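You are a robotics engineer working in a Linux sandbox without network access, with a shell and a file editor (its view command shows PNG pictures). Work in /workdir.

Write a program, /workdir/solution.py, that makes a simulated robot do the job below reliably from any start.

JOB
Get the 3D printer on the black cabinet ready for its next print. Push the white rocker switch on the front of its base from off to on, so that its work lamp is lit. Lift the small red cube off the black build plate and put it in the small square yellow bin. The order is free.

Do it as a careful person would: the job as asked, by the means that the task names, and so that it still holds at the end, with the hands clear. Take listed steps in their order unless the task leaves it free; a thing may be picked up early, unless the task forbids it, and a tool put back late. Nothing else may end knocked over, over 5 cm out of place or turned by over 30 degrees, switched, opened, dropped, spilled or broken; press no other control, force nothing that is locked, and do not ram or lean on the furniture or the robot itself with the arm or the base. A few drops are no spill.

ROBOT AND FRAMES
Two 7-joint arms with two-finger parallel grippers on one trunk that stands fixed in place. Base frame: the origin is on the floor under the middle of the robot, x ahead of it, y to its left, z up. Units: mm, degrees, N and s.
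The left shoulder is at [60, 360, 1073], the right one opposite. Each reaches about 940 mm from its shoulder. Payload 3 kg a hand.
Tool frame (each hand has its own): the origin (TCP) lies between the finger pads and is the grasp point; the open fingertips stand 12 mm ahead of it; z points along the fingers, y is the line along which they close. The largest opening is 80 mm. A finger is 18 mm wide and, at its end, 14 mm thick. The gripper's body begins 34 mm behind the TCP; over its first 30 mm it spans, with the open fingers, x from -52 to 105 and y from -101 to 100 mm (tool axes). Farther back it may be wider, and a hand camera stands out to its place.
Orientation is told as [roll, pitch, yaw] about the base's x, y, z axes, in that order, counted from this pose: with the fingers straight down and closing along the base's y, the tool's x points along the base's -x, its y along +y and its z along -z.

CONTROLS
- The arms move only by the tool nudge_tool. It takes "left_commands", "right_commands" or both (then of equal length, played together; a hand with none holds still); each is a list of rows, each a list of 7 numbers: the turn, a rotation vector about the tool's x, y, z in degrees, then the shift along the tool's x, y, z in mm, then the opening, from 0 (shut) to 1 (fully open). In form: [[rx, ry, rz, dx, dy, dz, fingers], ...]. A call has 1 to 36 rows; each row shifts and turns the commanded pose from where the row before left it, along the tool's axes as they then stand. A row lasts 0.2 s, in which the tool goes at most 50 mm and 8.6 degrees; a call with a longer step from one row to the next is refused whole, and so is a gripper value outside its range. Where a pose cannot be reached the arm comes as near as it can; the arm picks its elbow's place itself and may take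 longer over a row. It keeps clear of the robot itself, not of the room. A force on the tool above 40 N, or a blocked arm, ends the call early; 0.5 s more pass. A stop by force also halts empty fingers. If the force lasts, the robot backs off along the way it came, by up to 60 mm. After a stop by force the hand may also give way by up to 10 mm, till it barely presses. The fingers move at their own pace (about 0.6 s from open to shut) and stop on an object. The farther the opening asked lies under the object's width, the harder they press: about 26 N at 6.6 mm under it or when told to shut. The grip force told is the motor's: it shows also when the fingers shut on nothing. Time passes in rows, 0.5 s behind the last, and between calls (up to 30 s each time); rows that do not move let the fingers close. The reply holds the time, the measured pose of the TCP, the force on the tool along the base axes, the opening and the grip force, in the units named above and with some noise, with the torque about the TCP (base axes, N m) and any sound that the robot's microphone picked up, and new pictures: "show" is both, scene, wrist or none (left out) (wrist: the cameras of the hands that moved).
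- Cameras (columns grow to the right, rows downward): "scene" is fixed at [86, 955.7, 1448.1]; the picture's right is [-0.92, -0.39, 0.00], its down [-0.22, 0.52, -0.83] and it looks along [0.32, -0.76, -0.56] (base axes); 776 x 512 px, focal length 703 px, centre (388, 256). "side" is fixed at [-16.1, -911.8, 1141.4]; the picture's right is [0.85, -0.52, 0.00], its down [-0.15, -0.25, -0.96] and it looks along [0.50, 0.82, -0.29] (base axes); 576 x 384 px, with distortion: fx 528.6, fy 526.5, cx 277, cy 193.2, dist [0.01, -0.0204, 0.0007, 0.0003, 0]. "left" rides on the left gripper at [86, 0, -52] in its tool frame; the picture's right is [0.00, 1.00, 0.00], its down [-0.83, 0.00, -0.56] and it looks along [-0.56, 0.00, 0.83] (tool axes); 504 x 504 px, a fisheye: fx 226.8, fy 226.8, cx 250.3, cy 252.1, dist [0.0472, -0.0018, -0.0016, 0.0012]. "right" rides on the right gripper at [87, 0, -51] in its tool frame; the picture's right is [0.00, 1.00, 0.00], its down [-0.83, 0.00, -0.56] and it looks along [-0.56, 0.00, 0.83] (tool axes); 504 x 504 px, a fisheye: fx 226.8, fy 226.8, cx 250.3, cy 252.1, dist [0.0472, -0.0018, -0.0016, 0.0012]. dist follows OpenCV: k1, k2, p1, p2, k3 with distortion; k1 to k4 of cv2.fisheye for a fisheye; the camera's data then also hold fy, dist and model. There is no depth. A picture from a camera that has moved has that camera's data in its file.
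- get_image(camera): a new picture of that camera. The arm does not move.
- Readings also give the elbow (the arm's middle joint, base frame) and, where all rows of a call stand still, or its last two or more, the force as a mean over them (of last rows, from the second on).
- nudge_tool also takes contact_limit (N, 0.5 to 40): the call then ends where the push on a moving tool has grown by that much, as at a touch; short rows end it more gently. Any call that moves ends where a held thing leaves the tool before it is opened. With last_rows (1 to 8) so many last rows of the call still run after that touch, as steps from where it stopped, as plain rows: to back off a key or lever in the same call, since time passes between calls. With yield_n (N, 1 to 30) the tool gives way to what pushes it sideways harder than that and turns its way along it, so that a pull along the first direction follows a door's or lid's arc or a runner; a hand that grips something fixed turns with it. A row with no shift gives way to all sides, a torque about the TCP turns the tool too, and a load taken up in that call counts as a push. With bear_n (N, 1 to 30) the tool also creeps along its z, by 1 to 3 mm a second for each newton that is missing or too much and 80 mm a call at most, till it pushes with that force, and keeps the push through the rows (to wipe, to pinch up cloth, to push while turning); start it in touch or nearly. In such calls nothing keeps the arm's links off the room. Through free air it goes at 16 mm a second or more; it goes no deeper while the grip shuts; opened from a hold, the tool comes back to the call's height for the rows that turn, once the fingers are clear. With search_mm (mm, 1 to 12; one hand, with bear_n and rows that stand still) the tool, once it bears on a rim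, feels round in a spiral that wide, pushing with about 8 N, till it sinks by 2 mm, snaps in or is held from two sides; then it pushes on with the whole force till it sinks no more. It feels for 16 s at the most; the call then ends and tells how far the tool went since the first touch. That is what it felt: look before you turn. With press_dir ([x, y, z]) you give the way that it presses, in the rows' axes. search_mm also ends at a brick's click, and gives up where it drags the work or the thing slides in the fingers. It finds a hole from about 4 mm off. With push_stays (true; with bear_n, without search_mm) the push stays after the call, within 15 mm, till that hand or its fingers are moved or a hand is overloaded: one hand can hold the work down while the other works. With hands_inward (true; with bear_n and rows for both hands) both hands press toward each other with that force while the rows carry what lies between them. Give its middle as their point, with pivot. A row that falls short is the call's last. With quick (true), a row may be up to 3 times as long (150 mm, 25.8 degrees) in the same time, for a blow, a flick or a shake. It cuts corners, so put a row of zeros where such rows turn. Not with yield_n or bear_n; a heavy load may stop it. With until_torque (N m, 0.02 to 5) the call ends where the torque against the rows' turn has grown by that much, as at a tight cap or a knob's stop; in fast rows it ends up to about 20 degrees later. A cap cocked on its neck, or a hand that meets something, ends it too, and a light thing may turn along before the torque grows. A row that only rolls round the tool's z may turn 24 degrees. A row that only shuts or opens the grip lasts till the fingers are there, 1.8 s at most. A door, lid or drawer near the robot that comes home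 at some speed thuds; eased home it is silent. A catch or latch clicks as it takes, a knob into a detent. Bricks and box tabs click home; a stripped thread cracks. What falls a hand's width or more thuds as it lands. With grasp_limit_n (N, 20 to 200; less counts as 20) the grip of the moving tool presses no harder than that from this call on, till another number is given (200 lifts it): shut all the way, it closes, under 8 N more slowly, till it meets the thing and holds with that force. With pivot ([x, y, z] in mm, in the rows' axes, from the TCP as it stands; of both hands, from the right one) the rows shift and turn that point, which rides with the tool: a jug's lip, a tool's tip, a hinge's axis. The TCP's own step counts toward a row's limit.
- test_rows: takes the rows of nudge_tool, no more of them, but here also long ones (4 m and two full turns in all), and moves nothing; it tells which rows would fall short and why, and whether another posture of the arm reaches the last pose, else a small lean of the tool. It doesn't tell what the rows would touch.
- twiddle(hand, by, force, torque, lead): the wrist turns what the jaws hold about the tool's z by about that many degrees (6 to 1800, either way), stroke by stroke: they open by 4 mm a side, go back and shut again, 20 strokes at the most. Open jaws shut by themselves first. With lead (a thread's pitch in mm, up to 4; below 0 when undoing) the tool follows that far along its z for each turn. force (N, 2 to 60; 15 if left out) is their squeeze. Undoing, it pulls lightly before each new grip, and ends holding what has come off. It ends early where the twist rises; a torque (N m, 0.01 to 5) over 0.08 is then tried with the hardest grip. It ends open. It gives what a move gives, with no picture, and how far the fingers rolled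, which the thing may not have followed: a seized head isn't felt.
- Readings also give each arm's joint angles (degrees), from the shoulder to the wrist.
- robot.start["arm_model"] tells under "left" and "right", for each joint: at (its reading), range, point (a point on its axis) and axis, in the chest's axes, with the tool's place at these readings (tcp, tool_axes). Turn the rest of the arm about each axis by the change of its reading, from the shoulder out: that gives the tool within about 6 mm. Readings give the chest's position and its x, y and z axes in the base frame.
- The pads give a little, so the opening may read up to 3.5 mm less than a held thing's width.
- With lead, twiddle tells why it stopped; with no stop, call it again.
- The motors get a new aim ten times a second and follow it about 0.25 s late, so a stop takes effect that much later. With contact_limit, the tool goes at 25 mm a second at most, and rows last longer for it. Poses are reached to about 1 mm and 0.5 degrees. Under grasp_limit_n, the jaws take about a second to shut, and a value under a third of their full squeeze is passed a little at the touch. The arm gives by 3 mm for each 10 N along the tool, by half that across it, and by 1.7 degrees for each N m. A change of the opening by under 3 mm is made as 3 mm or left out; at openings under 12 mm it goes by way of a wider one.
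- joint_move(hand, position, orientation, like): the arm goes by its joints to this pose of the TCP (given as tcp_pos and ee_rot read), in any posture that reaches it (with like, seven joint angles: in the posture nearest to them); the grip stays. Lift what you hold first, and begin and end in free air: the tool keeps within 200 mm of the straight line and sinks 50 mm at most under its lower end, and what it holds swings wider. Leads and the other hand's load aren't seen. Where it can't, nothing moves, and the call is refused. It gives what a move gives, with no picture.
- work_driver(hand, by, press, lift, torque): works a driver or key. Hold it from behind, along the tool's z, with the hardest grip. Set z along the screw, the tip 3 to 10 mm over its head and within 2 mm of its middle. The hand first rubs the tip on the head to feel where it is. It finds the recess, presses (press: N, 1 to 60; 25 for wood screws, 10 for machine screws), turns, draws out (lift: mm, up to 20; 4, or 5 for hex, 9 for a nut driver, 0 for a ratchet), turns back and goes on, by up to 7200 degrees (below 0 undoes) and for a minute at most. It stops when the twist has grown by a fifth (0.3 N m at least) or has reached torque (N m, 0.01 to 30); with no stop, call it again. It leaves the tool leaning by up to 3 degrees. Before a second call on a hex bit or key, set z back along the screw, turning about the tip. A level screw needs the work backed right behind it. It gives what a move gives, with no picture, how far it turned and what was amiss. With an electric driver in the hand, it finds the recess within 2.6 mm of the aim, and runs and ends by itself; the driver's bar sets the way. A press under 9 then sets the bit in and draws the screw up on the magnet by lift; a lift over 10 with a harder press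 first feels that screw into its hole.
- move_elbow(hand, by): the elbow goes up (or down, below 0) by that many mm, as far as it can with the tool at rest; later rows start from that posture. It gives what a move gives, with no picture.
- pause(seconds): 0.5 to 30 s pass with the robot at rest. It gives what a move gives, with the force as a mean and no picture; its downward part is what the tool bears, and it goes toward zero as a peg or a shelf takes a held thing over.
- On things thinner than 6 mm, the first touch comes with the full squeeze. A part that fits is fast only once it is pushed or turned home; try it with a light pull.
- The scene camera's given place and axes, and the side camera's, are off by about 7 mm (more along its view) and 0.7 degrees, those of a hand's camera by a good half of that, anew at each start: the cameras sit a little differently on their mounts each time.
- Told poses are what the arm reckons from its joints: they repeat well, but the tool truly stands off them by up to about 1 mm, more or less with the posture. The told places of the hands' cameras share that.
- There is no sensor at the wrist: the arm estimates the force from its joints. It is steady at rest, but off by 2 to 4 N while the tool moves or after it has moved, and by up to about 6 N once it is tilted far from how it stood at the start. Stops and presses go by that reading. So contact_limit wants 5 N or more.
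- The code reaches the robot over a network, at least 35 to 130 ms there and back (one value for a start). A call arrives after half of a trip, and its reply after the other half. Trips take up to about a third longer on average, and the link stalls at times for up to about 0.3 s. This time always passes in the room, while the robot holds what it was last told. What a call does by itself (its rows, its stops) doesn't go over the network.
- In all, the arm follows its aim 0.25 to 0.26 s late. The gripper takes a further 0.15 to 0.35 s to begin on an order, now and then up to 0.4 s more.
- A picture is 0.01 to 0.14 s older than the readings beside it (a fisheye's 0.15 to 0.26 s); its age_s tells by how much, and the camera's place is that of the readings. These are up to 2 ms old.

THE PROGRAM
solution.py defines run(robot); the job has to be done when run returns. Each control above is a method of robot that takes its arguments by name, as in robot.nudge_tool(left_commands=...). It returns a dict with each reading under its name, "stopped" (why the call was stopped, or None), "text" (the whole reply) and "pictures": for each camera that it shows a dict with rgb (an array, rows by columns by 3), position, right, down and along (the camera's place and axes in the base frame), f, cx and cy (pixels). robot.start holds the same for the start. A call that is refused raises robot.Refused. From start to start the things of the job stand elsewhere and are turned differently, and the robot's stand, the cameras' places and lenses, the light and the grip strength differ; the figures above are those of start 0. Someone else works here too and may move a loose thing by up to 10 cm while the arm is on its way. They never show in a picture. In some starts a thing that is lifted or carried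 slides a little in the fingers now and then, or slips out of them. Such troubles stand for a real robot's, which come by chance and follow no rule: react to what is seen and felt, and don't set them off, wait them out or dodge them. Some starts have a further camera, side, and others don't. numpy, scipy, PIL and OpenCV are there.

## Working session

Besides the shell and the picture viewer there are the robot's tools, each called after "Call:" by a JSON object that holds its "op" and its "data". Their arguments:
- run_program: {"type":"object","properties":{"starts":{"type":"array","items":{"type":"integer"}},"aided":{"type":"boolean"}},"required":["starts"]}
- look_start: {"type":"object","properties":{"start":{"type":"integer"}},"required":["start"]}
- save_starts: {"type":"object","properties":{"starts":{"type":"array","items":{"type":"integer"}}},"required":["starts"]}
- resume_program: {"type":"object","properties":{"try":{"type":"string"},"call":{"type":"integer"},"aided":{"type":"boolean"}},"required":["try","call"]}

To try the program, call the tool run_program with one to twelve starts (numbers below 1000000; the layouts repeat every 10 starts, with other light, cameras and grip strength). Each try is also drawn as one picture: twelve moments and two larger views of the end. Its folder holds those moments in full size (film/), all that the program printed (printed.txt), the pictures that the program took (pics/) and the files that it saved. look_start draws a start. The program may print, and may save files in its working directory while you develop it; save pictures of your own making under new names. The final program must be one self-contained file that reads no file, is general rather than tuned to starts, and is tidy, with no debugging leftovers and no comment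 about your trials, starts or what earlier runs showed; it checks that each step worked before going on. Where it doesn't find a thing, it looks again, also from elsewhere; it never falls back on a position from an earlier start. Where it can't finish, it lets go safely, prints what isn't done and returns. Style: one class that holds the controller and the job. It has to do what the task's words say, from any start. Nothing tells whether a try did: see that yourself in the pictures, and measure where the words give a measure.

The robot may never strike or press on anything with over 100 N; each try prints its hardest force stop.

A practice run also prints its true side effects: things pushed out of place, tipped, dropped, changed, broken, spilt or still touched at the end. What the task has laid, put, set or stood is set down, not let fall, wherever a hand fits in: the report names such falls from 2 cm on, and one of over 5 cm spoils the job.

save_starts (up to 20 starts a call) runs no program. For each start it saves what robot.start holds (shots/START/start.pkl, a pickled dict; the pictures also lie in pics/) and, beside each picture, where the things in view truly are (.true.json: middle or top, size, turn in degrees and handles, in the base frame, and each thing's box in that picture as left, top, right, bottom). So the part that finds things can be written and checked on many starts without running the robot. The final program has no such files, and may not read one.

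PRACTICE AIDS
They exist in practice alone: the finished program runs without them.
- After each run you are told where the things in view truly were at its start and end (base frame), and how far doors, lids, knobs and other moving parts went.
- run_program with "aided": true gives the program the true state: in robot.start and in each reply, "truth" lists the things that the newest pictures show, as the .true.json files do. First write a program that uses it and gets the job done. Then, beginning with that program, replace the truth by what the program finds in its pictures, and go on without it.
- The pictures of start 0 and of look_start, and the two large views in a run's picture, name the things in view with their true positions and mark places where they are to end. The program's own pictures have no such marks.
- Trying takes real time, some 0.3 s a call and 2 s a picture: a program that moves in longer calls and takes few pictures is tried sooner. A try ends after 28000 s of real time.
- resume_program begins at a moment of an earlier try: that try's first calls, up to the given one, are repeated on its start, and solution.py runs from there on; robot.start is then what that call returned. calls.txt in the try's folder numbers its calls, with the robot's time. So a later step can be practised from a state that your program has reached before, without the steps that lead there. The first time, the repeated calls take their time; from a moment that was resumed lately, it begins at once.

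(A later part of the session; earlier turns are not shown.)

Call:
{"op": "run_program", "data": {"starts": [120,121,122,123,124,125,126,127,128,129]}}

```text
start 120: the program ran to its end; ended at 137 s after 105 calls; force stops 0; side effects: none; picture: runs/041_start120/film.png
truly, at the start (base frame, mm): three-d printer light switch middle [575.0, -150.0, 651.0], turned to -12.0 degrees (shut -12.0, open 12.0); test cube middle [763.0, -20.0, 747.0], turned -90.0 degrees; printed bin middle [523.0, 334.0, 620.0], turned 85.0 degrees; filament feed tube middle [744.0, -302.0, 1018.0]; print head middle [716.0, -170.0, 831.0], slid to -0.0 (shut -14.0, open 280.0); print head cable middle [727.0, 25.0, 905.0]; printer gantry middle [787.0, 58.0, 814.0], slid to -0.0 (shut -16.0, open 240.0); filament dryer dry button middle [721.0, -397.0, 812.0], slid to -0.0 (shut 0.0, open 3.0); three-d printer print button middle [596.0, -236.0, 665.0], slid to -0.0 (shut 0.0, open 3.0); three-d printer belt knob middle [491.0, -16.0, 672.0], turned to 135.0 degrees (shut 0.0, open 270.0); three-d printer file button middle [596.0, -274.0, 665.0], slid to -0.0 (shut 0.0, open 3.0); three-d printer heat button middle [578.0, -236.0, 649.0], slid to -0.0 (shut 0.0, open 3.0); three-d printer power switch middle [650.0, 186.0, 646.0], turned to 12.0 degrees (shut -12.0, open 12.0); three-d printer purge button middle [578.0, -274.0, 649.0], slid to -0.0 (shut 0.0, open 3.0); black camera lead middle [734.0, 269.0, 642.0]; orange camera lead middle [733.0, 267.0, 634.0]
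truly, at the end (base frame, mm): three-d printer light switch middle [577.0, -150.0, 651.0], turned to 12.0 degrees (shut -12.0, open 12.0); test cube middle [522.0, 335.0, 616.0], turned -140.0 degrees; printed bin middle [523.0, 334.0, 620.0], turned 85.0 degrees; soldering mat middle [455.0, -558.0, 763.0], turned -89.0 degrees; filament feed tube middle [744.0, -302.0, 1018.0]; magnetic hook middle [327.0, -430.0, 651.0], turned -90.0 degrees; filament dryer dry button middle [721.0, -397.0, 812.0], slid to -0.0 (shut 0.0, open 3.0); magnetic hook middle [363.0, -386.0, 621.0], turned 180.0 degrees; print head middle [716.0, -170.0, 831.0], slid to -0.0 (shut -14.0, open 280.0); three-d printer file button middle [596.0, -274.0, 665.0], slid to -0.0 (shut 0.0, open 3.0); three-d printer purge button middle [578.0, -274.0, 649.0], slid to -0.0 (shut 0.0, open 3.0); three-d printer print button middle [596.0, -236.0, 665.0], slid to -0.0 (shut 0.0, open 3.0); masking tape roll middle [533.0, -350.0, 620.0], turned 60.0 degrees; three-d printer heat button middle [578.0, -236.0, 649.0], slid to -0.0 (shut 0.0, open 3.0); magnetic hook middle [327.0, -418.0, 596.0], turned -90.0 degrees; tape scrap middle [476.0, -187.0, 600.0], turned -15.0 degrees
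truly, parts that move: three-d printer light switch turns from -12 (shut) to 12 (open) degrees: -12 at the start, -12 to 12 on the way, 12 at the end; print head slides from -14 (shut) to 280 (open) mm: -0 at the start, -0 to -0 on the way, -0 at the end; printer gantry slides from -16 (shut) to 240 (open) mm: -0 at the start, -0 to -0 on the way, -0 at the end; filament dryer dry button slides from 0 (shut) to 3 (open) mm: -0 at the start, -0 to -0 on the way, -0 at the end; three-d printer print button slides from 0 (shut) to 3 (open) mm: -0 at the start, -0 to -0 on the way, -0 at the end; three-d printer belt knob turns from 0 (shut) to 270 (open) degrees: 135 at the start, 135 to 135 on the way, 135 at the end; three-d printer file button slides from 0 (shut) to 3 (open) mm: -0 at the start, -0 to -0 on the way, -0 at the end; three-d printer heat button slides from 0 (shut) to 3 (open) mm: -0 at the start, -0 to -0 on the way, -0 at the end
Done.

start 121: the program ran to its end; ended at 138 s after 108 calls; force stops 1, the hardest at 40 N; side effects: none; picture: runs/041_start121/film.png
truly, at the start (base frame, mm): three-d printer light switch middle [575.0, -100.0, 651.0], turned to -12.0 degrees (shut -12.0, open 12.0); test cube middle [763.0, 30.0, 747.0], turned -90.0 degrees; printed bin middle [584.0, 305.0, 620.0], turned -18.0 degrees; filament feed tube middle [744.0, -252.0, 1018.0]; print head middle [716.0, -120.0, 831.0], slid to -0.0 (shut -14.0, open 280.0); filament dryer dry button middle [721.0, -347.0, 812.0], slid to -0.0 (shut 0.0, open 3.0); print head cable middle [727.0, 75.0, 905.0]; three-d printer print button middle [596.0, -186.0, 665.0], slid to -0.0 (shut 0.0, open 3.0); three-d printer file button middle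 [596.0, -224.0, 665.0], slid to -0.0 (shut 0.0, open 3.0); filament spool middle [885.0, -362.0, 879.0], turned -172.0 degrees; three-d printer heat button middle [578.0, -186.0, 649.0], slid to -0.0 (shut 0.0, open 3.0); three-d printer purge button middle [578.0, -224.0, 649.0], slid to -0.0 (shut 0.0, open 3.0); printer gantry middle [787.0, 108.0, 814.0], slid to -0.0 (shut -16.0, open 240.0); filament supply tube middle [896.0, -244.0, 753.0]; purge bin middle [725.0, -212.0, 660.0], turned -90.0 degrees; three-d printer power switch middle [650.0, 236.0, 646.0], turned to 12.0 degrees (shut -12.0, open 12.0)
truly, at the end (base frame, mm): three-d printer light switch middle [577.0, -100.0, 651.0], turned to 12.0 degrees (shut -12.0, open 12.0); test cube middle [584.0, 306.0, 616.0], turned -150.0 degrees; printed bin middle [584.0, 305.0, 620.0], turned -18.0 degrees; soldering mat middle [455.0, -508.0, 763.0], turned -89.0 degrees; filament feed tube middle [744.0, -252.0, 1018.0]; filament dryer dry button middle [721.0, -347.0, 812.0], slid to -0.0 (shut 0.0, open 3.0); magnetic hook middle [363.0, -336.0, 621.0], turned 180.0 degrees; three-d printer file button middle [596.0, -224.0, 665.0], slid to -0.0 (shut 0.0, open 3.0); masking tape roll middle [533.0, -300.0, 620.0], turned 60.0 degrees; three-d printer purge button middle [578.0, -224.0, 649.0], slid to -0.0 (shut 0.0, open 3.0); filament dryer heat dial middle [716.0, -507.0, 812.0], turned to 0.0 degrees (shut 0.0, open 120.0); three-d printer print button middle [596.0, -186.0, 665.0], slid to -0.0 (shut 0.0, open 3.0); print head middle [716.0, -120.0, 831.0], slid to -0.0 (shut -14.0, open 280.0); three-d printer heat button middle [578.0, -186.0, 649.0], slid to -0.0 (shut 0.0, open 3.0);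 print head cable middle [727.0, 75.0, 905.0]; filament dryer hook latch middle [715.0, -600.0, 842.0], turned to 0.0 degrees (shut 0.0, open 70.0)
truly, parts that move: three-d printer light switch turns from -12 (shut) to 12 (open) degrees: -12 at the start, -12 to 12 on the way, 12 at the end; print head slides from -14 (shut) to 280 (open) mm: -0 at the start, -0 to -0 on the way, -0 at the end; filament dryer dry button slides from 0 (shut) to 3 (open) mm: -0 at the start, -0 to -0 on the way, -0 at the end; three-d printer print button slides from 0 (shut) to 3 (open) mm: -0 at the start, -0 to -0 on the way, -0 at the end; three-d printer file button slides from 0 (shut) to 3 (open) mm: -0 at the start, -0 to -0 on the way, -0 at the end; three-d printer heat button slides from 0 (shut) to 3 (open) mm: -0 at the start, -0 to -0 on the way, -0 at the end; three-d printer purge button slides from 0 (shut) to 3 (open) mm: -0 at the start, -0 to -0 on the way, -0 at the end; printer gantry slides from -16 (shut) to 240 (open) mm: -0 at the start, -0 to -0 on the way, -0 at the end
Done.

start 122: the program ran to its end; ended at 137 s after 102 calls; force stops 0; side effects: none; picture: runs/041_start122/film.png
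truly, at the start (base frame, mm): three-d printer light switch middle [575.0, -100.0, 651.0], turned to -12.0 degrees (shut -12.0, open 12.0); test cube middle [763.0, 30.0, 747.0], turned -90.0 degrees; printed bin middle [578.0, 340.0, 620.0], turned -114.0 degrees; filament feed tube middle [744.0, -252.0, 1018.0]; print head middle [716.0, -120.0, 831.0], slid to -0.0 (shut -14.0, open 280.0); filament dryer dry button middle [721.0, -347.0, 812.0], slid to -0.0 (shut 0.0, open 3.0); print head cable middle [727.0, 75.0, 905.0]; filament spool middle [885.0, -362.0, 879.0], turned -172.0 degrees; three-d printer print button middle [596.0, -186.0, 665.0], slid to -0.0 (shut 0.0, open 3.0); three-d printer file button middle [596.0, -224.0, 665.0], slid to -0.0 (shut 0.0, open 3.0); three-d printer heat button middle [578.0, -186.0, 649.0], slid to -0.0 (shut 0.0, open 3.0); three-d printer purge button middle [578.0, -224.0, 649.0], slid to -0.0 (shut 0.0, open 3.0); filament supply tube middle [896.0, -244.0, 753.0]; purge bin middle [725.0, -212.0, 660.0], turned -90.0 degrees; filament spool middle [885.0, -442.0, 879.0], turned -172.0 degrees; filament dryer heat dial middle [716.0, -507.0, 812.0], turned to 0.0 degrees (shut 0.0, open 120.0)
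truly, at the end (base frame, mm): three-d printer light switch middle [577.0, -100.0, 651.0], turned to 12.0 degrees (shut -12.0, open 12.0); test cube middle [580.0, 338.0, 616.0], turned -160.0 degrees; printed bin middle [578.0, 340.0, 620.0], turned -114.0 degrees; soldering mat middle [455.0, -508.0, 763.0], turned -89.0 degrees; filament feed tube middle [744.0, -252.0, 1018.0]; magnetic hook middle [327.0, -380.0, 651.0], turned -90.0 degrees; filament dryer dry button middle [721.0, -347.0, 812.0], slid to -0.0 (shut 0.0, open 3.0); magnetic hook middle [363.0, -336.0, 621.0], turned 180.0 degrees; three-d printer file button middle [596.0, -224.0, 665.0], slid to -0.0 (shut 0.0, open 3.0); masking tape roll middle [533.0, -300.0, 620.0], turned 60.0 degrees; three-d printer purge button middle [578.0, -224.0, 649.0], slid to -0.0 (shut 0.0, open 3.0); filament dryer heat dial middle [716.0, -507.0, 812.0], turned to 0.0 degrees (shut 0.0, open 120.0); magnetic hook middle [327.0, -368.0, 596.0], turned -90.0 degrees; three-d printer print button middle [596.0, -186.0, 665.0], slid to -0.0 (shut 0.0, open 3.0); print head middle [716.0, -120.0, 831.0], slid to -0.0 (shut -14.0, open 280.0); three-d printer heat button middle [578.0, -186.0, 649.0], slid to -0.0 (shut 0.0, open 3.0)
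truly, parts that move: three-d printer light switch turns from -12 (shut) to 12 (open) degrees: -12 at the start, -12 to 12 on the way, 12 at the end; print head slides from -14 (shut) to 280 (open) mm: -0 at the start, -0 to -0 on the way, -0 at the end; filament dryer dry button slides from 0 (shut) to 3 (open) mm: -0 at the start, -0 to -0 on the way, -0 at the end; three-d printer print button slides from 0 (shut) to 3 (open) mm: -0 at the start, -0 to -0 on the way, -0 at the end; three-d printer file button slides from 0 (shut) to 3 (open) mm: -0 at the start, -0 to -0 on the way, -0 at the end; three-d printer heat button slides from 0 (shut) to 3 (open) mm: -0 at the start, -0 to -0 on the way, -0 at the end; three-d printer purge button slides from 0 (shut) to 3 (open) mm: -0 at the start, -0 to -0 on the way, -0 at the end; filament dryer heat dial turns from 0 (shut) to 120 (open) degrees: 0 at the start, 0 to 0 on the way, 0 at the end
Done.

start 123: the program ran to its end; ended at 143 s after 105 calls; force stops 0; side effects: none; picture: runs/041_start123/film.png
truly, at the start (base frame, mm): three-d printer light switch middle [575.0, -200.0, 651.0], turned to -12.0 degrees (shut -12.0, open 12.0); test cube middle [763.0, -70.0, 747.0], turned -90.0 degrees; printed bin middle [520.0, 284.0, 620.0], turned -6.0 degrees; print head cable middle [727.0, -25.0, 905.0]; filament feed tube middle [744.0, -352.0, 1018.0]; print head middle [716.0, -220.0, 831.0], slid to -0.0 (shut -14.0, open 280.0); printer gantry middle [787.0, 8.0, 814.0], slid to -0.0 (shut -16.0, open 240.0); three-d printer print button middle [596.0, -286.0, 665.0], slid to -0.0 (shut 0.0, open 3.0); three-d printer file button middle [596.0, -324.0, 665.0], slid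 to -0.0 (shut 0.0, open 3.0); filament dryer dry button middle [721.0, -447.0, 812.0], slid to -0.0 (shut 0.0, open 3.0); three-d printer heat button middle [578.0, -286.0, 649.0], slid to -0.0 (shut 0.0, open 3.0); three-d printer purge button middle [578.0, -324.0, 649.0], slid to -0.0 (shut 0.0, open 3.0); three-d printer belt knob middle [491.0, -66.0, 672.0], turned to 135.0 degrees (shut 0.0, open 270.0); tape scrap middle [476.0, -237.0, 600.0], turned -15.0 degrees; three-d printer power switch middle [650.0, 136.0, 646.0], turned to 12.0 degrees (shut -12.0, open 12.0); masking tape roll middle [533.0, -400.0, 620.0], turned 60.0 degrees
truly, at the end (base frame, mm): three-d printer light switch middle [577.0, -200.0, 651.0], turned to 12.0 degrees (shut -12.0, open 12.0); test cube middle [521.0, 284.0, 616.0], turned -141.0 degrees; printed bin middle [521.0, 284.0, 620.0], turned -6.0 degrees; filament feed tube middle [744.0, -352.0, 1018.0]; soldering mat middle [455.0, -608.0, 763.0], turned -89.0 degrees; print head middle [716.0, -220.0, 831.0], slid to -0.0 (shut -14.0, open 280.0); magnetic hook middle [327.0, -480.0, 651.0], turned -90.0 degrees; three-d printer file button middle [596.0, -324.0, 665.0], slid to -0.0 (shut 0.0, open 3.0); filament dryer dry button middle [721.0, -447.0, 812.0], slid to -0.0 (shut 0.0, open 3.0); three-d printer print button middle [596.0, -286.0, 665.0], slid to -0.0 (shut 0.0, open 3.0); three-d printer purge button middle [578.0, -324.0, 649.0], slid to -0.0 (shut 0.0, open 3.0); three-d printer heat button middle [578.0, -286.0, 649.0], slid to -0.0 (shut 0.0, open 3.0); magnetic hook middle [363.0, -436.0, 621.0], turned -180.0 degrees; masking tape roll middle [533.0, -400.0, 620.0], turned 60.0 degrees; tape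 scrap middle [476.0, -237.0, 600.0], turned -15.0 degrees; three-d printer belt knob middle [491.0, -66.0, 672.0], turned to 135.0 degrees (shut 0.0, open 270.0)
truly, parts that move: three-d printer light switch turns from -12 (shut) to 12 (open) degrees: -12 at the start, -12 to 12 on the way, 12 at the end; print head slides from -14 (shut) to 280 (open) mm: -0 at the start, -0 to -0 on the way, -0 at the end; printer gantry slides from -16 (shut) to 240 (open) mm: -0 at the start, -0 to -0 on the way, -0 at the end; three-d printer print button slides from 0 (shut) to 3 (open) mm: -0 at the start, -0 to -0 on the way, -0 at the end; three-d printer file button slides from 0 (shut) to 3 (open) mm: -0 at the start, -0 to -0 on the way, -0 at the end; filament dryer dry button slides from 0 (shut) to 3 (open) mm: -0 at the start, -0 to -0 on the way, -0 at the end; three-d printer heat button slides from 0 (shut) to 3 (open) mm: -0 at the start, -0 to -0 on the way, -0 at the end; three-d printer purge button slides from 0 (shut) to 3 (open) mm: -0 at the start, -0 to -0 on the way, -0 at the end
Done.

start 124: the program ran to its end; ended at 146 s after 114 calls; force stops 1, the hardest at 40 N; side effects: none; picture: runs/041_start124/film.png
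truly, at the start (base frame, mm): three-d printer light switch middle [575.0, -200.0, 651.0], turned to -12.0 degrees (shut -12.0, open 12.0); test cube middle [763.0, -70.0, 747.0], turned -90.0 degrees; printed bin middle [606.0, 263.0, 620.0], turned -10.0 degrees; print head cable middle [727.0, -25.0, 905.0]; print head middle [716.0, -220.0, 831.0], slid to -0.0 (shut -14.0, open 280.0); three-d printer print button middle [596.0, -286.0, 665.0], slid to -0.0 (shut 0.0, open 3.0); three-d printer belt knob middle [491.0, -66.0, 672.0], turned to 135.0 degrees (shut 0.0, open 270.0); three-d printer heat button middle [578.0, -286.0, 649.0], slid to -0.0 (shut 0.0, open 3.0); filament feed tube middle [744.0, -352.0, 1018.0]; three-d printer file button middle [596.0, -324.0, 665.0], slid to -0.0 (shut 0.0, open 3.0); three-d printer purge button middle [578.0, -324.0, 649.0], slid to -0.0 (shut 0.0, open 3.0); printer gantry middle [787.0, 8.0, 814.0], slid to -0.0 (shut -16.0, open 240.0); tape scrap middle [476.0, -237.0, 600.0], turned -15.0 degrees; three-d printer power switch middle [650.0, 136.0, 646.0], turned to 12.0 degrees (shut -12.0, open 12.0); filament dryer dry button middle [721.0, -447.0, 812.0], slid to -0.0 (shut 0.0, open 3.0); masking tape roll middle [533.0, -400.0, 620.0], turned 60.0 degrees
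truly, at the end (base frame, mm): three-d printer light switch middle [577.0, -200.0, 651.0], turned to 12.0 degrees (shut -12.0, open 12.0); test cube middle [607.0, 267.0, 616.0], turned -140.0 degrees; printed bin middle [606.0, 263.0, 620.0], turned -10.0 degrees; filament feed tube middle [744.0, -352.0, 1018.0]; soldering mat middle [455.0, -608.0, 763.0], turned -89.0 degrees; print head middle [716.0, -220.0, 831.0], slid to -0.0 (shut -14.0, open 280.0); three-d printer file button middle [596.0, -324.0, 665.0], slid to -0.0 (shut 0.0, open 3.0); filament dryer dry button middle [721.0, -447.0, 812.0], slid to -0.0 (shut 0.0, open 3.0); three-d printer print button middle [596.0, -286.0, 665.0], slid to -0.0 (shut 0.0, open 3.0); three-d printer purge button middle [578.0, -324.0, 649.0], slid to -0.0 (shut 0.0, open 3.0); three-d printer heat button middle [578.0, -286.0, 649.0], slid to -0.0 (shut 0.0, open 3.0); masking tape roll middle [533.0, -400.0, 620.0], turned 60.0 degrees; tape scrap middle [476.0, -237.0, 600.0], turned -15.0 degrees; three-d printer belt knob middle [491.0, -66.0, 672.0], turned to 135.0 degrees (shut 0.0, open 270.0)
truly, parts that move: three-d printer light switch turns from -12 (shut) to 12 (open) degrees: -12 at the start, -12 to 12 on the way, 12 at the end; print head slides from -14 (shut) to 280 (open) mm: -0 at the start, -0 to -0 on the way, -0 at the end; three-d printer print button slides from 0 (shut) to 3 (open) mm: -0 at the start, -0 to -0 on the way, -0 at the end; three-d printer belt knob turns from 0 (shut) to 270 (open) degrees: 135 at the start, 135 to 135 on the way, 135 at the end; three-d printer heat button slides from 0 (shut) to 3 (open) mm: -0 at the start, -0 to -0 on the way, -0 at the end; three-d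 printer file button slides from 0 (shut) to 3 (open) mm: -0 at the start, -0 to -0 on the way, -0 at the end; three-d printer purge button slides from 0 (shut) to 3 (open) mm: -0 at the start, -0 to -0 on the way, -0 at the end; printer gantry slides from -16 (shut) to 240 (open) mm: -0 at the start, -0 to -0 on the way, -0 at the end
Done.

start 125: the program ran to its end; ended at 136 s after 102 calls; force stops 0; side effects: none; picture: runs/041_start125/film.png
truly, at the start (base frame, mm): three-d printer light switch middle [575.0, -150.0, 651.0], turned to -12.0 degrees (shut -12.0, open 12.0); test cube middle [763.0, -20.0, 747.0], turned -90.0 degrees; printed bin middle [622.0, 322.0, 620.0], turned 95.0 degrees; filament feed tube middle [744.0, -302.0, 1018.0]; print head middle [716.0, -170.0, 831.0], slid to -0.0 (shut -14.0, open 280.0); filament dryer dry button middle [721.0, -397.0, 812.0], slid to -0.0 (shut 0.0, open 3.0); print head cable middle [727.0, 25.0, 905.0]; three-d printer print button middle [596.0, -236.0, 665.0], slid to -0.0 (shut 0.0, open 3.0); three-d printer file button middle [596.0, -274.0, 665.0], slid to -0.0 (shut 0.0, open 3.0); three-d printer heat button middle [578.0, -236.0, 649.0], slid to -0.0 (shut 0.0, open 3.0); three-d printer purge button middle [578.0, -274.0, 649.0], slid to -0.0 (shut 0.0, open 3.0); printer gantry middle [787.0, 58.0, 814.0], slid to -0.0 (shut -16.0, open 240.0); filament spool middle [885.0, -412.0, 879.0], turned -172.0 degrees; purge bin middle [725.0, -262.0, 660.0], turned -90.0 degrees; masking tape roll middle [533.0, -350.0, 620.0], turned 60.0 degrees; three-d printer belt knob middle [491.0, -16.0, 672.0], turned to 135.0 degrees (shut 0.0, open 270.0)
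truly, at the end (base frame, mm): three-d printer light switch middle [577.0, -150.0, 651.0], turned to 12.0 degrees (shut -12.0, open 12.0); test cube middle [622.0, 323.0, 616.0], turned -130.0 degrees; printed bin middle [623.0, 322.0, 620.0], turned 95.0 degrees; soldering mat middle [455.0, -558.0, 763.0], turned -89.0 degrees; filament feed tube middle [744.0, -302.0, 1018.0]; filament dryer dry button middle [721.0, -397.0, 812.0], slid to -0.0 (shut 0.0, open 3.0); print head middle [716.0, -170.0, 831.0], slid to -0.0 (shut -14.0, open 280.0); three-d printer file button middle [596.0, -274.0, 665.0], slid to -0.0 (shut 0.0, open 3.0); three-d printer purge button middle [578.0, -274.0, 649.0], slid to -0.0 (shut 0.0, open 3.0); three-d printer print button middle [596.0, -236.0, 665.0], slid to -0.0 (shut 0.0, open 3.0); masking tape roll middle [533.0, -350.0, 620.0], turned 60.0 degrees; three-d printer heat button middle [578.0, -236.0, 649.0], slid to -0.0 (shut 0.0, open 3.0); tape scrap middle [476.0, -187.0, 600.0], turned -15.0 degrees; filament dryer heat dial middle [716.0, -557.0, 812.0], turned to 0.0 degrees (shut 0.0, open 120.0)
truly, parts that move: three-d printer light switch turns from -12 (shut) to 12 (open) degrees: -12 at the start, -12 to 12 on the way, 12 at the end; print head slides from -14 (shut) to 280 (open) mm: -0 at the start, -0 to -0 on the way, -0 at the end; filament dryer dry button slides from 0 (shut) to 3 (open) mm: -0 at the start, -0 to -0 on the way, -0 at the end; three-d printer print button slides from 0 (shut) to 3 (open) mm: -0 at the start, -0 to -0 on the way, -0 at the end; three-d printer file button slides from 0 (shut) to 3 (open) mm: -0 at the start, -0 to -0 on the way, -0 at the end; three-d printer heat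 button slides from 0 (shut) to 3 (open) mm: -0 at the start, -0 to -0 on the way, -0 at the end; three-d printer purge button slides from 0 (shut) to 3 (open) mm: -0 at the start, -0 to -0 on the way, -0 at the end; printer gantry slides from -16 (shut) to 240 (open) mm: -0 at the start, -0 to -0 on the way, -0 at the end
Done.

start 126: the program ran to its end; ended at 139 s after 106 calls; force stops 0; side effects: none; picture: runs/041_start126/film.png
truly, at the start (base frame, mm): three-d printer light switch middle [575.0, -200.0, 651.0], turned to -12.0 degrees (shut -12.0, open 12.0); test cube middle [763.0, -70.0, 747.0], turned -90.0 degrees; printed bin middle [605.0, 234.0, 620.0], turned 31.0 degrees; print head cable middle [727.0, -25.0, 905.0]; filament feed tube middle [744.0, -352.0, 1018.0]; printer gantry middle [787.0, 8.0, 814.0], slid to -0.0 (shut -16.0, open 240.0); print head middle [716.0, -220.0, 831.0], slid to -0.0 (shut -14.0, open 280.0); three-d printer power switch middle [650.0, 136.0, 646.0], turned to 12.0 degrees (shut -12.0, open 12.0); filament dryer dry button middle [721.0, -447.0, 812.0], slid to -0.0 (shut 0.0, open 3.0); black camera lead middle [734.0, 219.0, 642.0]; orange camera lead middle [733.0, 217.0, 634.0]; three-d printer print button middle [596.0, -286.0, 665.0], slid to -0.0 (shut 0.0, open 3.0); three-d printer file button middle [596.0, -324.0, 665.0], slid to -0.0 (shut 0.0, open 3.0); three-d printer heat button middle [578.0, -286.0, 649.0], slid to -0.0 (shut 0.0, open 3.0); three-d printer purge button middle [578.0, -324.0, 649.0], slid to -0.0 (shut 0.0, open 3.0); soldering mat middle [455.0, -608.0, 763.0], turned -89.0 degrees
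truly, at the end (base frame, mm): three-d printer light switch middle [577.0, -200.0, 651.0], turned to 11.8 degrees (shut -12.0, open 12.0); test cube middle [605.0, 233.0, 616.0], turned -110.0 degrees; printed bin middle [606.0, 234.0, 620.0], turned 31.0 degrees; filament feed tube middle [744.0, -352.0, 1018.0]; soldering mat middle [455.0, -608.0, 763.0], turned -89.0 degrees; print head middle [716.0, -220.0, 831.0], slid to -0.0 (shut -14.0, open 280.0); magnetic hook middle [327.0, -480.0, 651.0], turned -90.0 degrees; three-d printer file button middle [596.0, -324.0, 665.0], slid to -0.0 (shut 0.0, open 3.0); filament dryer dry button middle [721.0, -447.0, 812.0], slid to -0.0 (shut 0.0, open 3.0); three-d printer print button middle [596.0, -286.0, 665.0], slid to -0.0 (shut 0.0, open 3.0); three-d printer purge button middle [578.0, -324.0, 649.0], slid to -0.0 (shut 0.0, open 3.0); three-d printer heat button middle [578.0, -286.0, 649.0], slid to -0.0 (shut 0.0, open 3.0); magnetic hook middle [363.0, -436.0, 621.0], turned 180.0 degrees; masking tape roll middle [533.0, -400.0, 620.0], turned 60.0 degrees; tape scrap middle [476.0, -237.0, 600.0], turned -15.0 degrees; magnetic hook middle [327.0, -468.0, 596.0], turned -90.0 degrees
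truly, parts that move: three-d printer light switch turns from -12 (shut) to 12 (open) degrees: -12 at the start, -12 to 11.8 on the way, 11.8 at the end; printer gantry slides from -16 (shut) to 240 (open) mm: -0 at the start, -0 to -0 on the way, -0 at the end; print head slides from -14 (shut) to 280 (open) mm: -0 at the start, -0 to -0 on the way, -0 at the end; three-d printer power switch turns from -12 (shut) to 12 (open) degrees: 12 at the start, 12 to 12 on the way, 12 at the end; filament dryer dry button slides from 0 (shut) to 3 (open) mm: -0 at the start, -0 to -0 on the way, -0 at the end; three-d printer print button slides from 0 (shut) to 3 (open) mm: -0 at the start, -0 to -0 on the way, -0 at the end; three-d printer file button slides from 0 (shut) to 3 (open) mm: -0 at the start, -0 to -0 on the way, -0 at the end; three-d printer heat button slides from 0 (shut) to 3 (open) mm: -0 at the start, -0 to -0 on the way, -0 at the end
Done.

start 127: the program ran to its end; ended at 133 s after 105 calls; force stops 0; side effects: none; picture: runs/041_start127/film.png
truly, at the start (base frame, mm): three-d printer light switch middle [575.0, -200.0, 651.0], turned to -12.0 degrees (shut -12.0, open 12.0); test cube middle [763.0, -70.0, 747.0], turned -90.0 degrees; printed bin middle [532.0, 250.0, 620.0], turned -143.0 degrees; filament feed tube middle [744.0, -352.0, 1018.0]; print head middle [716.0, -220.0, 831.0], slid to -0.0 (shut -14.0, open 280.0); print head cable middle [727.0, -25.0, 905.0]; filament dryer dry button middle [721.0, -447.0, 812.0], slid to -0.0 (shut 0.0, open 3.0); three-d printer power switch middle [650.0, 136.0, 646.0], turned to 12.0 degrees (shut -12.0, open 12.0); printer gantry middle [787.0, 8.0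, 814.0], slid to -0.0 (shut -16.0, open 240.0); three-d printer belt knob middle [491.0, -66.0, 672.0], turned to 135.0 degrees (shut 0.0, open 270.0); three-d printer print button middle [596.0, -286.0, 665.0], slid to -0.0 (shut 0.0, open 3.0); three-d printer file button middle [596.0, -324.0, 665.0], slid to -0.0 (shut 0.0, open 3.0); filament spool middle [885.0, -462.0, 879.0], turned -172.0 degrees; three-d printer heat button middle [578.0, -286.0, 649.0], slid to -0.0 (shut 0.0, open 3.0); three-d printer purge button middle [578.0, -324.0, 649.0], slid to -0.0 (shut 0.0, open 3.0); black camera lead middle [734.0, 219.0, 642.0]
truly, at the end (base frame, mm): three-d printer light switch middle [577.0, -200.0, 651.0], turned to 12.0 degrees (shut -12.0, open 12.0); test cube middle [530.0, 249.0, 616.0], turned -99.0 degrees; printed bin middle [532.0, 250.0, 620.0], turned -143.0 degrees; filament feed tube middle [744.0, -352.0, 1018.0]; soldering mat middle [455.0, -608.0, 763.0], turned -89.0 degrees; print head middle [716.0, -220.0, 831.0], slid to -0.0 (shut -14.0, open 280.0); three-d printer file button middle [596.0, -324.0, 665.0], slid to -0.0 (shut 0.0, open 3.0); filament dryer dry button middle [721.0, -447.0, 812.0], slid to -0.0 (shut 0.0, open 3.0); three-d printer print button middle [596.0, -286.0, 665.0], slid to -0.0 (shut 0.0, open 3.0); three-d printer purge button middle [578.0, -324.0, 649.0], slid to -0.0 (shut 0.0, open 3.0); three-d printer heat button middle [578.0, -286.0, 649.0], slid to -0.0 (shut 0.0, open 3.0); masking tape roll middle [533.0, -400.0, 620.0], turned 60.0 degrees; tape scrap middle [476.0, -237.0, 600.0], turned -15.0 degrees; three-d printer belt knob middle [491.0, -66.0, 672.0], turned to 135.0 degrees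 (shut 0.0, open 270.0)
truly, parts that move: three-d printer light switch turns from -12 (shut) to 12 (open) degrees: -12 at the start, -12 to 12 on the way, 12 at the end; print head slides from -14 (shut) to 280 (open) mm: -0 at the start, -0 to -0 on the way, -0 at the end; filament dryer dry button slides from 0 (shut) to 3 (open) mm: -0 at the start, -0 to -0 on the way, -0 at the end; three-d printer power switch turns from -12 (shut) to 12 (open) degrees: 12 at the start, 12 to 12 on the way, 12 at the end; printer gantry slides from -16 (shut) to 240 (open) mm: -0 at the start, -0 to -0 on the way, -0 at the end; three-d printer belt knob turns from 0 (shut) to 270 (open) degrees: 135 at the start, 135 to 135 on the way, 135 at the end; three-d printer print button slides from 0 (shut) to 3 (open) mm: -0 at the start, -0 to -0 on the way, -0 at the end; three-d printer file button slides from 0 (shut) to 3 (open) mm: -0 at the start, -0 to -0 on the way, -0 at the end
Done.

start 128: the program ran to its end; ended at 156 s after 117 calls; force stops 0; side effects: none; picture: runs/041_start128/film.png
truly, at the start (base frame, mm): three-d printer light switch middle [575.0, -150.0, 651.0], turned to -12.0 degrees (shut -12.0, open 12.0); test cube middle [763.0, -20.0, 747.0], turned -90.0 degrees; printed bin middle [540.0, 230.0, 620.0], turned -121.0 degrees; filament feed tube middle [744.0, -302.0, 1018.0]; print head cable middle [727.0, 25.0, 905.0]; print head middle [716.0, -170.0, 831.0], slid to -0.0 (shut -14.0, open 280.0); printer gantry middle [787.0, 58.0, 814.0], slid to -0.0 (shut -16.0, open 240.0); three-d printer power switch middle [650.0, 186.0, 646.0], turned to 12.0 degrees (shut -12.0, open 12.0); filament dryer dry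 button middle [721.0, -397.0, 812.0], slid to -0.0 (shut 0.0, open 3.0); black camera lead middle [734.0, 269.0, 642.0]; orange camera lead middle [733.0, 267.0, 634.0]; tied coil of cable middle [729.0, 272.0, 607.0], turned -86.0 degrees; three-d printer file button middle [596.0, -274.0, 665.0], slid to -0.0 (shut 0.0, open 3.0); three-d printer print button middle [596.0, -236.0, 665.0], slid to -0.0 (shut 0.0, open 3.0); three-d printer purge button middle [578.0, -274.0, 649.0], slid to -0.0 (shut 0.0, open 3.0); three-d printer heat button middle [578.0, -236.0, 649.0], slid to -0.0 (shut 0.0, open 3.0)
truly, at the end (base frame, mm): three-d printer light switch middle [577.0, -150.0, 651.0], turned to 12.0 degrees (shut -12.0, open 12.0); test cube middle [542.0, 220.0, 616.0], turned -170.0 degrees; printed bin middle [540.0, 230.0, 620.0], turned -121.0 degrees; soldering mat middle [455.0, -558.0, 763.0], turned -89.0 degrees; filament feed tube middle [744.0, -302.0, 1018.0]; magnetic hook middle [327.0, -430.0, 651.0], turned -90.0 degrees; filament dryer dry button middle [721.0, -397.0, 812.0], slid to -0.0 (shut 0.0, open 3.0); magnetic hook middle [363.0, -386.0, 621.0], turned 180.0 degrees; print head middle [716.0, -170.0, 831.0], slid to -0.0 (shut -14.0, open 280.0); three-d printer file button middle [596.0, -274.0, 665.0], slid to -0.0 (shut 0.0, open 3.0); three-d printer purge button middle [578.0, -274.0, 649.0], slid to -0.0 (shut 0.0, open 3.0); three-d printer print button middle [596.0, -236.0, 665.0], slid to -0.0 (shut 0.0, open 3.0); masking tape roll middle [533.0, -350.0, 620.0], turned 60.0 degrees; three-d printer heat button middle [578.0, -236.0, 649.0], slid to -0.0 (shut 0.0, open 3.0); magnetic hook middle [327.0, -418.0,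 596.0], turned -90.0 degrees; tape scrap middle [476.0, -187.0, 600.0], turned -15.0 degrees
truly, parts that move: three-d printer light switch turns from -12 (shut) to 12 (open) degrees: -12 at the start, -12 to 12 on the way, 12 at the end; print head slides from -14 (shut) to 280 (open) mm: -0 at the start, -0 to -0 on the way, -0 at the end; printer gantry slides from -16 (shut) to 240 (open) mm: -0 at the start, -0 to -0 on the way, -0 at the end; three-d printer power switch turns from -12 (shut) to 12 (open) degrees: 12 at the start, 12 to 12 on the way, 12 at the end; filament dryer dry button slides from 0 (shut) to 3 (open) mm: -0 at the start, -0 to -0 on the way, -0 at the end; three-d printer file button slides from 0 (shut) to 3 (open) mm: -0 at the start, -0 to -0 on the way, -0 at the end; three-d printer print button slides from 0 (shut) to 3 (open) mm: -0 at the start, -0 to -0 on the way, -0 at the end; three-d printer purge button slides from 0 (shut) to 3 (open) mm: -0 at the start, -0 to -0 on the way, -0 at the end
Done.

start 129: the program ran to its end; ended at 140 s after 105 calls; force stops 0; side effects: none; picture: runs/041_start129/film.png
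truly, at the start (base frame, mm): three-d printer light switch middle [575.0, -150.0, 651.0], turned to -12.0 degrees (shut -12.0, open 12.0); test cube middle [763.0, -20.0, 747.0], turned -90.0 degrees; printed bin middle [574.0, 256.0, 620.0], turned 94.0 degrees; filament feed tube middle [744.0, -302.0, 1018.0]; filament dryer dry button middle [721.0, -397.0, 812.0], slid to -0.0 (shut 0.0, open 3.0); print head middle [716.0, -170.0, 831.0], slid to -0.0 (shut -14.0, open 280.0); print head cable middle [727.0, 25.0, 905.0]; three-d printer file button middle [596.0, -274.0, 665.0], slid to -0.0 (shut 0.0, open 3.0); three-d printer print button middle [596.0, -236.0, 665.0], slid to -0.0 (shut 0.0, open 3.0); filament dryer heat dial middle [716.0, -557.0, 812.0], turned to 0.0 degrees (shut 0.0, open 120.0); three-d printer purge button middle [578.0, -274.0, 649.0], slid to -0.0 (shut 0.0, open 3.0); soldering mat middle [455.0, -558.0, 763.0], turned -89.0 degrees; three-d printer heat button middle [578.0, -236.0, 649.0], slid to -0.0 (shut 0.0, open 3.0); printer gantry middle [787.0, 58.0, 814.0], slid to -0.0 (shut -16.0, open 240.0); filament spool middle [885.0, -412.0, 879.0], turned -172.0 degrees; masking tape roll middle [533.0, -350.0, 620.0], turned 60.0 degrees
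truly, at the end (base frame, mm): three-d printer light switch middle [577.0, -150.0, 651.0], turned to 12.0 degrees (shut -12.0, open 12.0); test cube middle [575.0, 257.0, 616.0], turned -130.0 degrees; printed bin middle [574.0, 256.0, 620.0], turned 94.0 degrees; soldering mat middle [455.0, -558.0, 763.0], turned -89.0 degrees; filament feed tube middle [744.0, -302.0, 1018.0]; magnetic hook middle [327.0, -430.0, 651.0], turned -90.0 degrees; filament dryer dry button middle [721.0, -397.0, 812.0], slid to -0.0 (shut 0.0, open 3.0); magnetic hook middle [363.0, -386.0, 621.0], turned -180.0 degrees; print head middle [716.0, -170.0, 831.0], slid to -0.0 (shut -14.0, open 280.0); three-d printer file button middle [596.0, -274.0, 665.0], slid to -0.0 (shut 0.0, open 3.0); three-d printer purge button middle [578.0, -274.0, 649.0], slid to -0.0 (shut 0.0, open 3.0); three-d printer print button middle [596.0, -236.0, 665.0], slid to -0.0 (shut 0.0, open 3.0); masking tape roll middle [533.0, -350.0, 620.0], turned 60.0 degrees; three-d printer heat button middle [578.0, -236.0, 649.0], slid to -0.0 (shut 0.0, open 3.0); magnetic hook middle [327.0, -418.0, 596.0], turned -90.0 degrees; tape scrap middle [476.0, -187.0, 600.0], turned -15.0 degrees
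truly, parts that move: three-d printer light switch turns from -12 (shut) to 12 (open) degrees: -12 at the start, -12 to 12 on the way, 12 at the end; filament dryer dry button slides from 0 (shut) to 3 (open) mm: -0 at the start, -0 to -0 on the way, -0 at the end; print head slides from -14 (shut) to 280 (open) mm: -0 at the start, -0 to -0 on the way, -0 at the end; three-d printer file button slides from 0 (shut) to 3 (open) mm: -0 at the start, -0 to -0 on the way, -0 at the end; three-d printer print button slides from 0 (shut) to 3 (open) mm: -0 at the start, -0 to -0 on the way, -0 at the end; filament dryer heat dial turns from 0 (shut) to 120 (open) degrees: 0 at the start, 0 to 0 on the way, 0 at the end; three-d printer purge button slides from 0 (shut) to 3 (open) mm: -0 at the start, -0 to -0 on the way, -0 at the end; three-d printer heat button slides from 0 (shut) to 3 (open) mm: -0 at the start, -0 to -0 on the way, -0 at the end
Done.
```

```bash
cd /workdir; md5sum solution.py job.py; wc -l solution.py; ls runs | tail -12; for s in 121 124; do echo "== $s"; ls runs/041_start$s; cat runs/041_start$s/printed.txt; cut -c1-260 runs/041_start$s/calls.txt; done
```

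```text
dd5fd99e37a36d77469136e863c01edb  solution.py
dd5fd99e37a36d77469136e863c01edb  job.py
827 solution.py
039_start119
040_start113
041_start120
041_start121
041_start122
041_start123
041_start124
041_start125
041_start126
041_start127
041_start128
041_start129
== 121
calls.txt
film
film.png
pics
printed.txt
solution.py
Done.
1 2.0 s nudge_tool
2 3.4 s nudge_tool
3 3.4 s get_image
4 3.7 s get_image
5 3.9 s get_image
6 4.0 s get_image
7 8.8 s nudge_tool
8 8.9 s test_rows
9 11.5 s nudge_tool
10 12.9 s nudge_tool
11 12.9 s get_image
12 14.7 s nudge_tool
13 14.8 s get_image
14 16.2 s nudge_tool
15 16.3 s get_image
16 25.3 s nudge_tool
17 26.8 s nudge_tool
18 29.5 s nudge_tool
19 30.9 s nudge_tool
20 31.9 s nudge_tool
21 31.9 s get_image
22 33.9 s test_rows
23 37.5 s nudge_tool
24 39.0 s nudge_tool
25 39.1 s get_image
26 39.3 s test_rows
27 42.3 s nudge_tool
28 42.4 s get_image
29 42.5 s test_rows
30 43.9 s nudge_tool
31 44.0 s get_image
32 44.2 s get_image
33 44.4 s test_rows
34 47.2 s nudge_tool
35 47.3 s get_image
36 47.5 s test_rows
37 49.3 s nudge_tool
38 49.3 s get_image
39 49.5 s test_rows
40 50.9 s nudge_tool
41 51.0 s get_image
42 51.7 s test_rows
43 53.7 s nudge_tool
44 53.8 s get_image
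45 55.6 s nudge_tool
46 55.8 s test_rows
47 57.5 s nudge_tool
48 58.9 s nudge_tool
49 61.2 s nudge_tool
50 62.8 s nudge_tool
51 66.6 s nudge_tool
52 68.2 s nudge_tool
53 69.7 s nudge_tool
54 69.8 s test_rows
55 71.6 s nudge_tool
56 71.7 s get_image
57 73.4 s nudge_tool
58 73.4 s get_image
59 73.7 s test_rows
60 75.2 s nudge_tool
61 75.3 s get_image
62 75.5 s test_rows
63 76.8 s nudge_tool
64 76.9 s get_image
65 77.2 s test_rows
66 78.6 s nudge_tool
67 78.7 s get_image
68 82.0 s nudge_tool
69 83.5 s nudge_tool
70 86.6 s nudge_tool
71 86.7 s get_image
72 86.8 s test_rows
73 88.6 s nudge_tool
74 90.2 s test_rows
75 95.2 s nudge_tool
76 95.3 s get_image
77 100.6 s nudge_tool
78 100.7 s get_image
79 102.1 s nudge_tool
80 104.7 s nudge_tool
81 106.3 s nudge_tool
82 106.4 s get_image
83 106.5 s get_image
84 106.7 s test_rows
85 109.7 s nudge_tool
86 109.8 s get_image
87 110.0 s test_rows
88 113.2 s nudge_tool
89 113.2 s get_image
90 113.4 s test_rows
91 114.8 s nudge_tool
92 114.8 s get_image
93 115.1 s test_rows
94 117.9 s nudge_tool
95 118.0 s get_image
96 119.6 s nudge_tool
97 119.8 s test_rows
98 121.7 s nudge_tool
99 126.1 s nudge_tool
100 129.1 s nudge_tool
101 130.7 s nudge_tool
102 130.8 s test_rows
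103 132.8 s nudge_tool
104 132.9 s get_image
105 133.1 s test_rows
106 136.6 s nudge_tool
107 136.7 s test_rows
108 137.7 s nudge_tool
== 124
calls.txt
film
film.png
pics
printed.txt
solution.py
Done.
1 1.4 s nudge_tool
2 2.7 s nudge_tool
3 3.0 s get_image
4 3.2 s get_image
5 3.4 s get_image
6 3.5 s get_image
7 8.6 s nudge_tool
8 8.7 s test_rows
9 11.2 s nudge_tool
10 12.6 s nudge_tool
11 12.6 s get_image
12 14.4 s nudge_tool
13 14.4 s get_image
14 15.8 s nudge_tool
15 15.9 s get_image
16 24.6 s nudge_tool
17 26.2 s nudge_tool
18 28.8 s nudge_tool
19 30.1 s nudge_tool
20 31.1 s nudge_tool
21 31.1 s get_image
22 33.0 s test_rows
23 36.5 s nudge_tool
24 38.2 s nudge_tool
25 38.3 s get_image
26 38.5 s test_rows
27 41.2 s nudge_tool
28 41.3 s get_image
29 41.4 s test_rows
30 43.0 s nudge_tool
31 43.0 s get_image
32 43.3 s get_image
33 43.5 s test_rows
34 46.4 s nudge_tool
35 46.5 s get_image
36 46.6 s test_rows
37 47.8 s nudge_tool
38 47.8 s get_image
39 48.5 s test_rows
40 50.5 s nudge_tool
41 50.5 s get_image
42 52.6 s nudge_tool
43 52.8 s test_rows
44 56.6 s nudge_tool
45 57.9 s nudge_tool
46 60.1 s nudge_tool
47 61.7 s nudge_tool
48 65.4 s nudge_tool
49 67.0 s nudge_tool
50 68.5 s nudge_tool
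51 68.6 s test_rows
52 70.4 s nudge_tool
53 70.4 s get_image
54 71.7 s nudge_tool
55 71.8 s test_rows
56 73.7 s nudge_tool
57 75.1 s nudge_tool
58 77.0 s nudge_tool
59 78.6 s nudge_tool
60 79.9 s nudge_tool
61 81.5 s nudge_tool
62 83.0 s nudge_tool
63 83.1 s test_rows
64 84.9 s nudge_tool
65 85.0 s get_image
66 86.8 s nudge_tool
67 86.8 s get_image
68 87.0 s test_rows
69 88.6 s nudge_tool
70 88.7 s get_image
71 88.8 s test_rows
72 90.1 s nudge_tool
73 90.2 s get_image
74 90.5 s test_rows
75 91.8 s nudge_tool
76 91.9 s get_image
77 95.1 s nudge_tool
78 96.7 s nudge_tool
79 99.5 s nudge_tool
80 99.5 s get_image
81 99.7 s test_rows
82 101.3 s nudge_tool
83 102.9 s test_rows
84 108.6 s nudge_tool
85 108.7 s get_image
86 113.4 s nudge_tool
87 113.4 s get_image
88 114.9 s nudge_tool
89 117.4 s nudge_tool
90 118.8 s nudge_tool
91 118.8 s get_image
92 118.9 s get_image
93 119.1 s test_rows
94 121.7 s nudge_tool
95 121.7 s get_image
96 121.8 s test_rows
97 123.4 s nudge_tool
98 123.5 s get_image
99 123.8 s test_rows
100 126.7 s nudge_tool
101 126.8 s get_image
102 128.6 s nudge_tool
103 128.7 s test_rows
104 130.6 s nudge_tool
105 134.6 s nudge_tool
106 137.1 s nudge_tool
107 138.6 s nudge_tool
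108 138.7 s test_rows
109 140.7 s nudge_tool
110 140.7 s get_image
111 141.0 s test_rows
112 144.9 s nudge_tool
113 145.0 s test_rows
114 145.9 s nudge_tool
```

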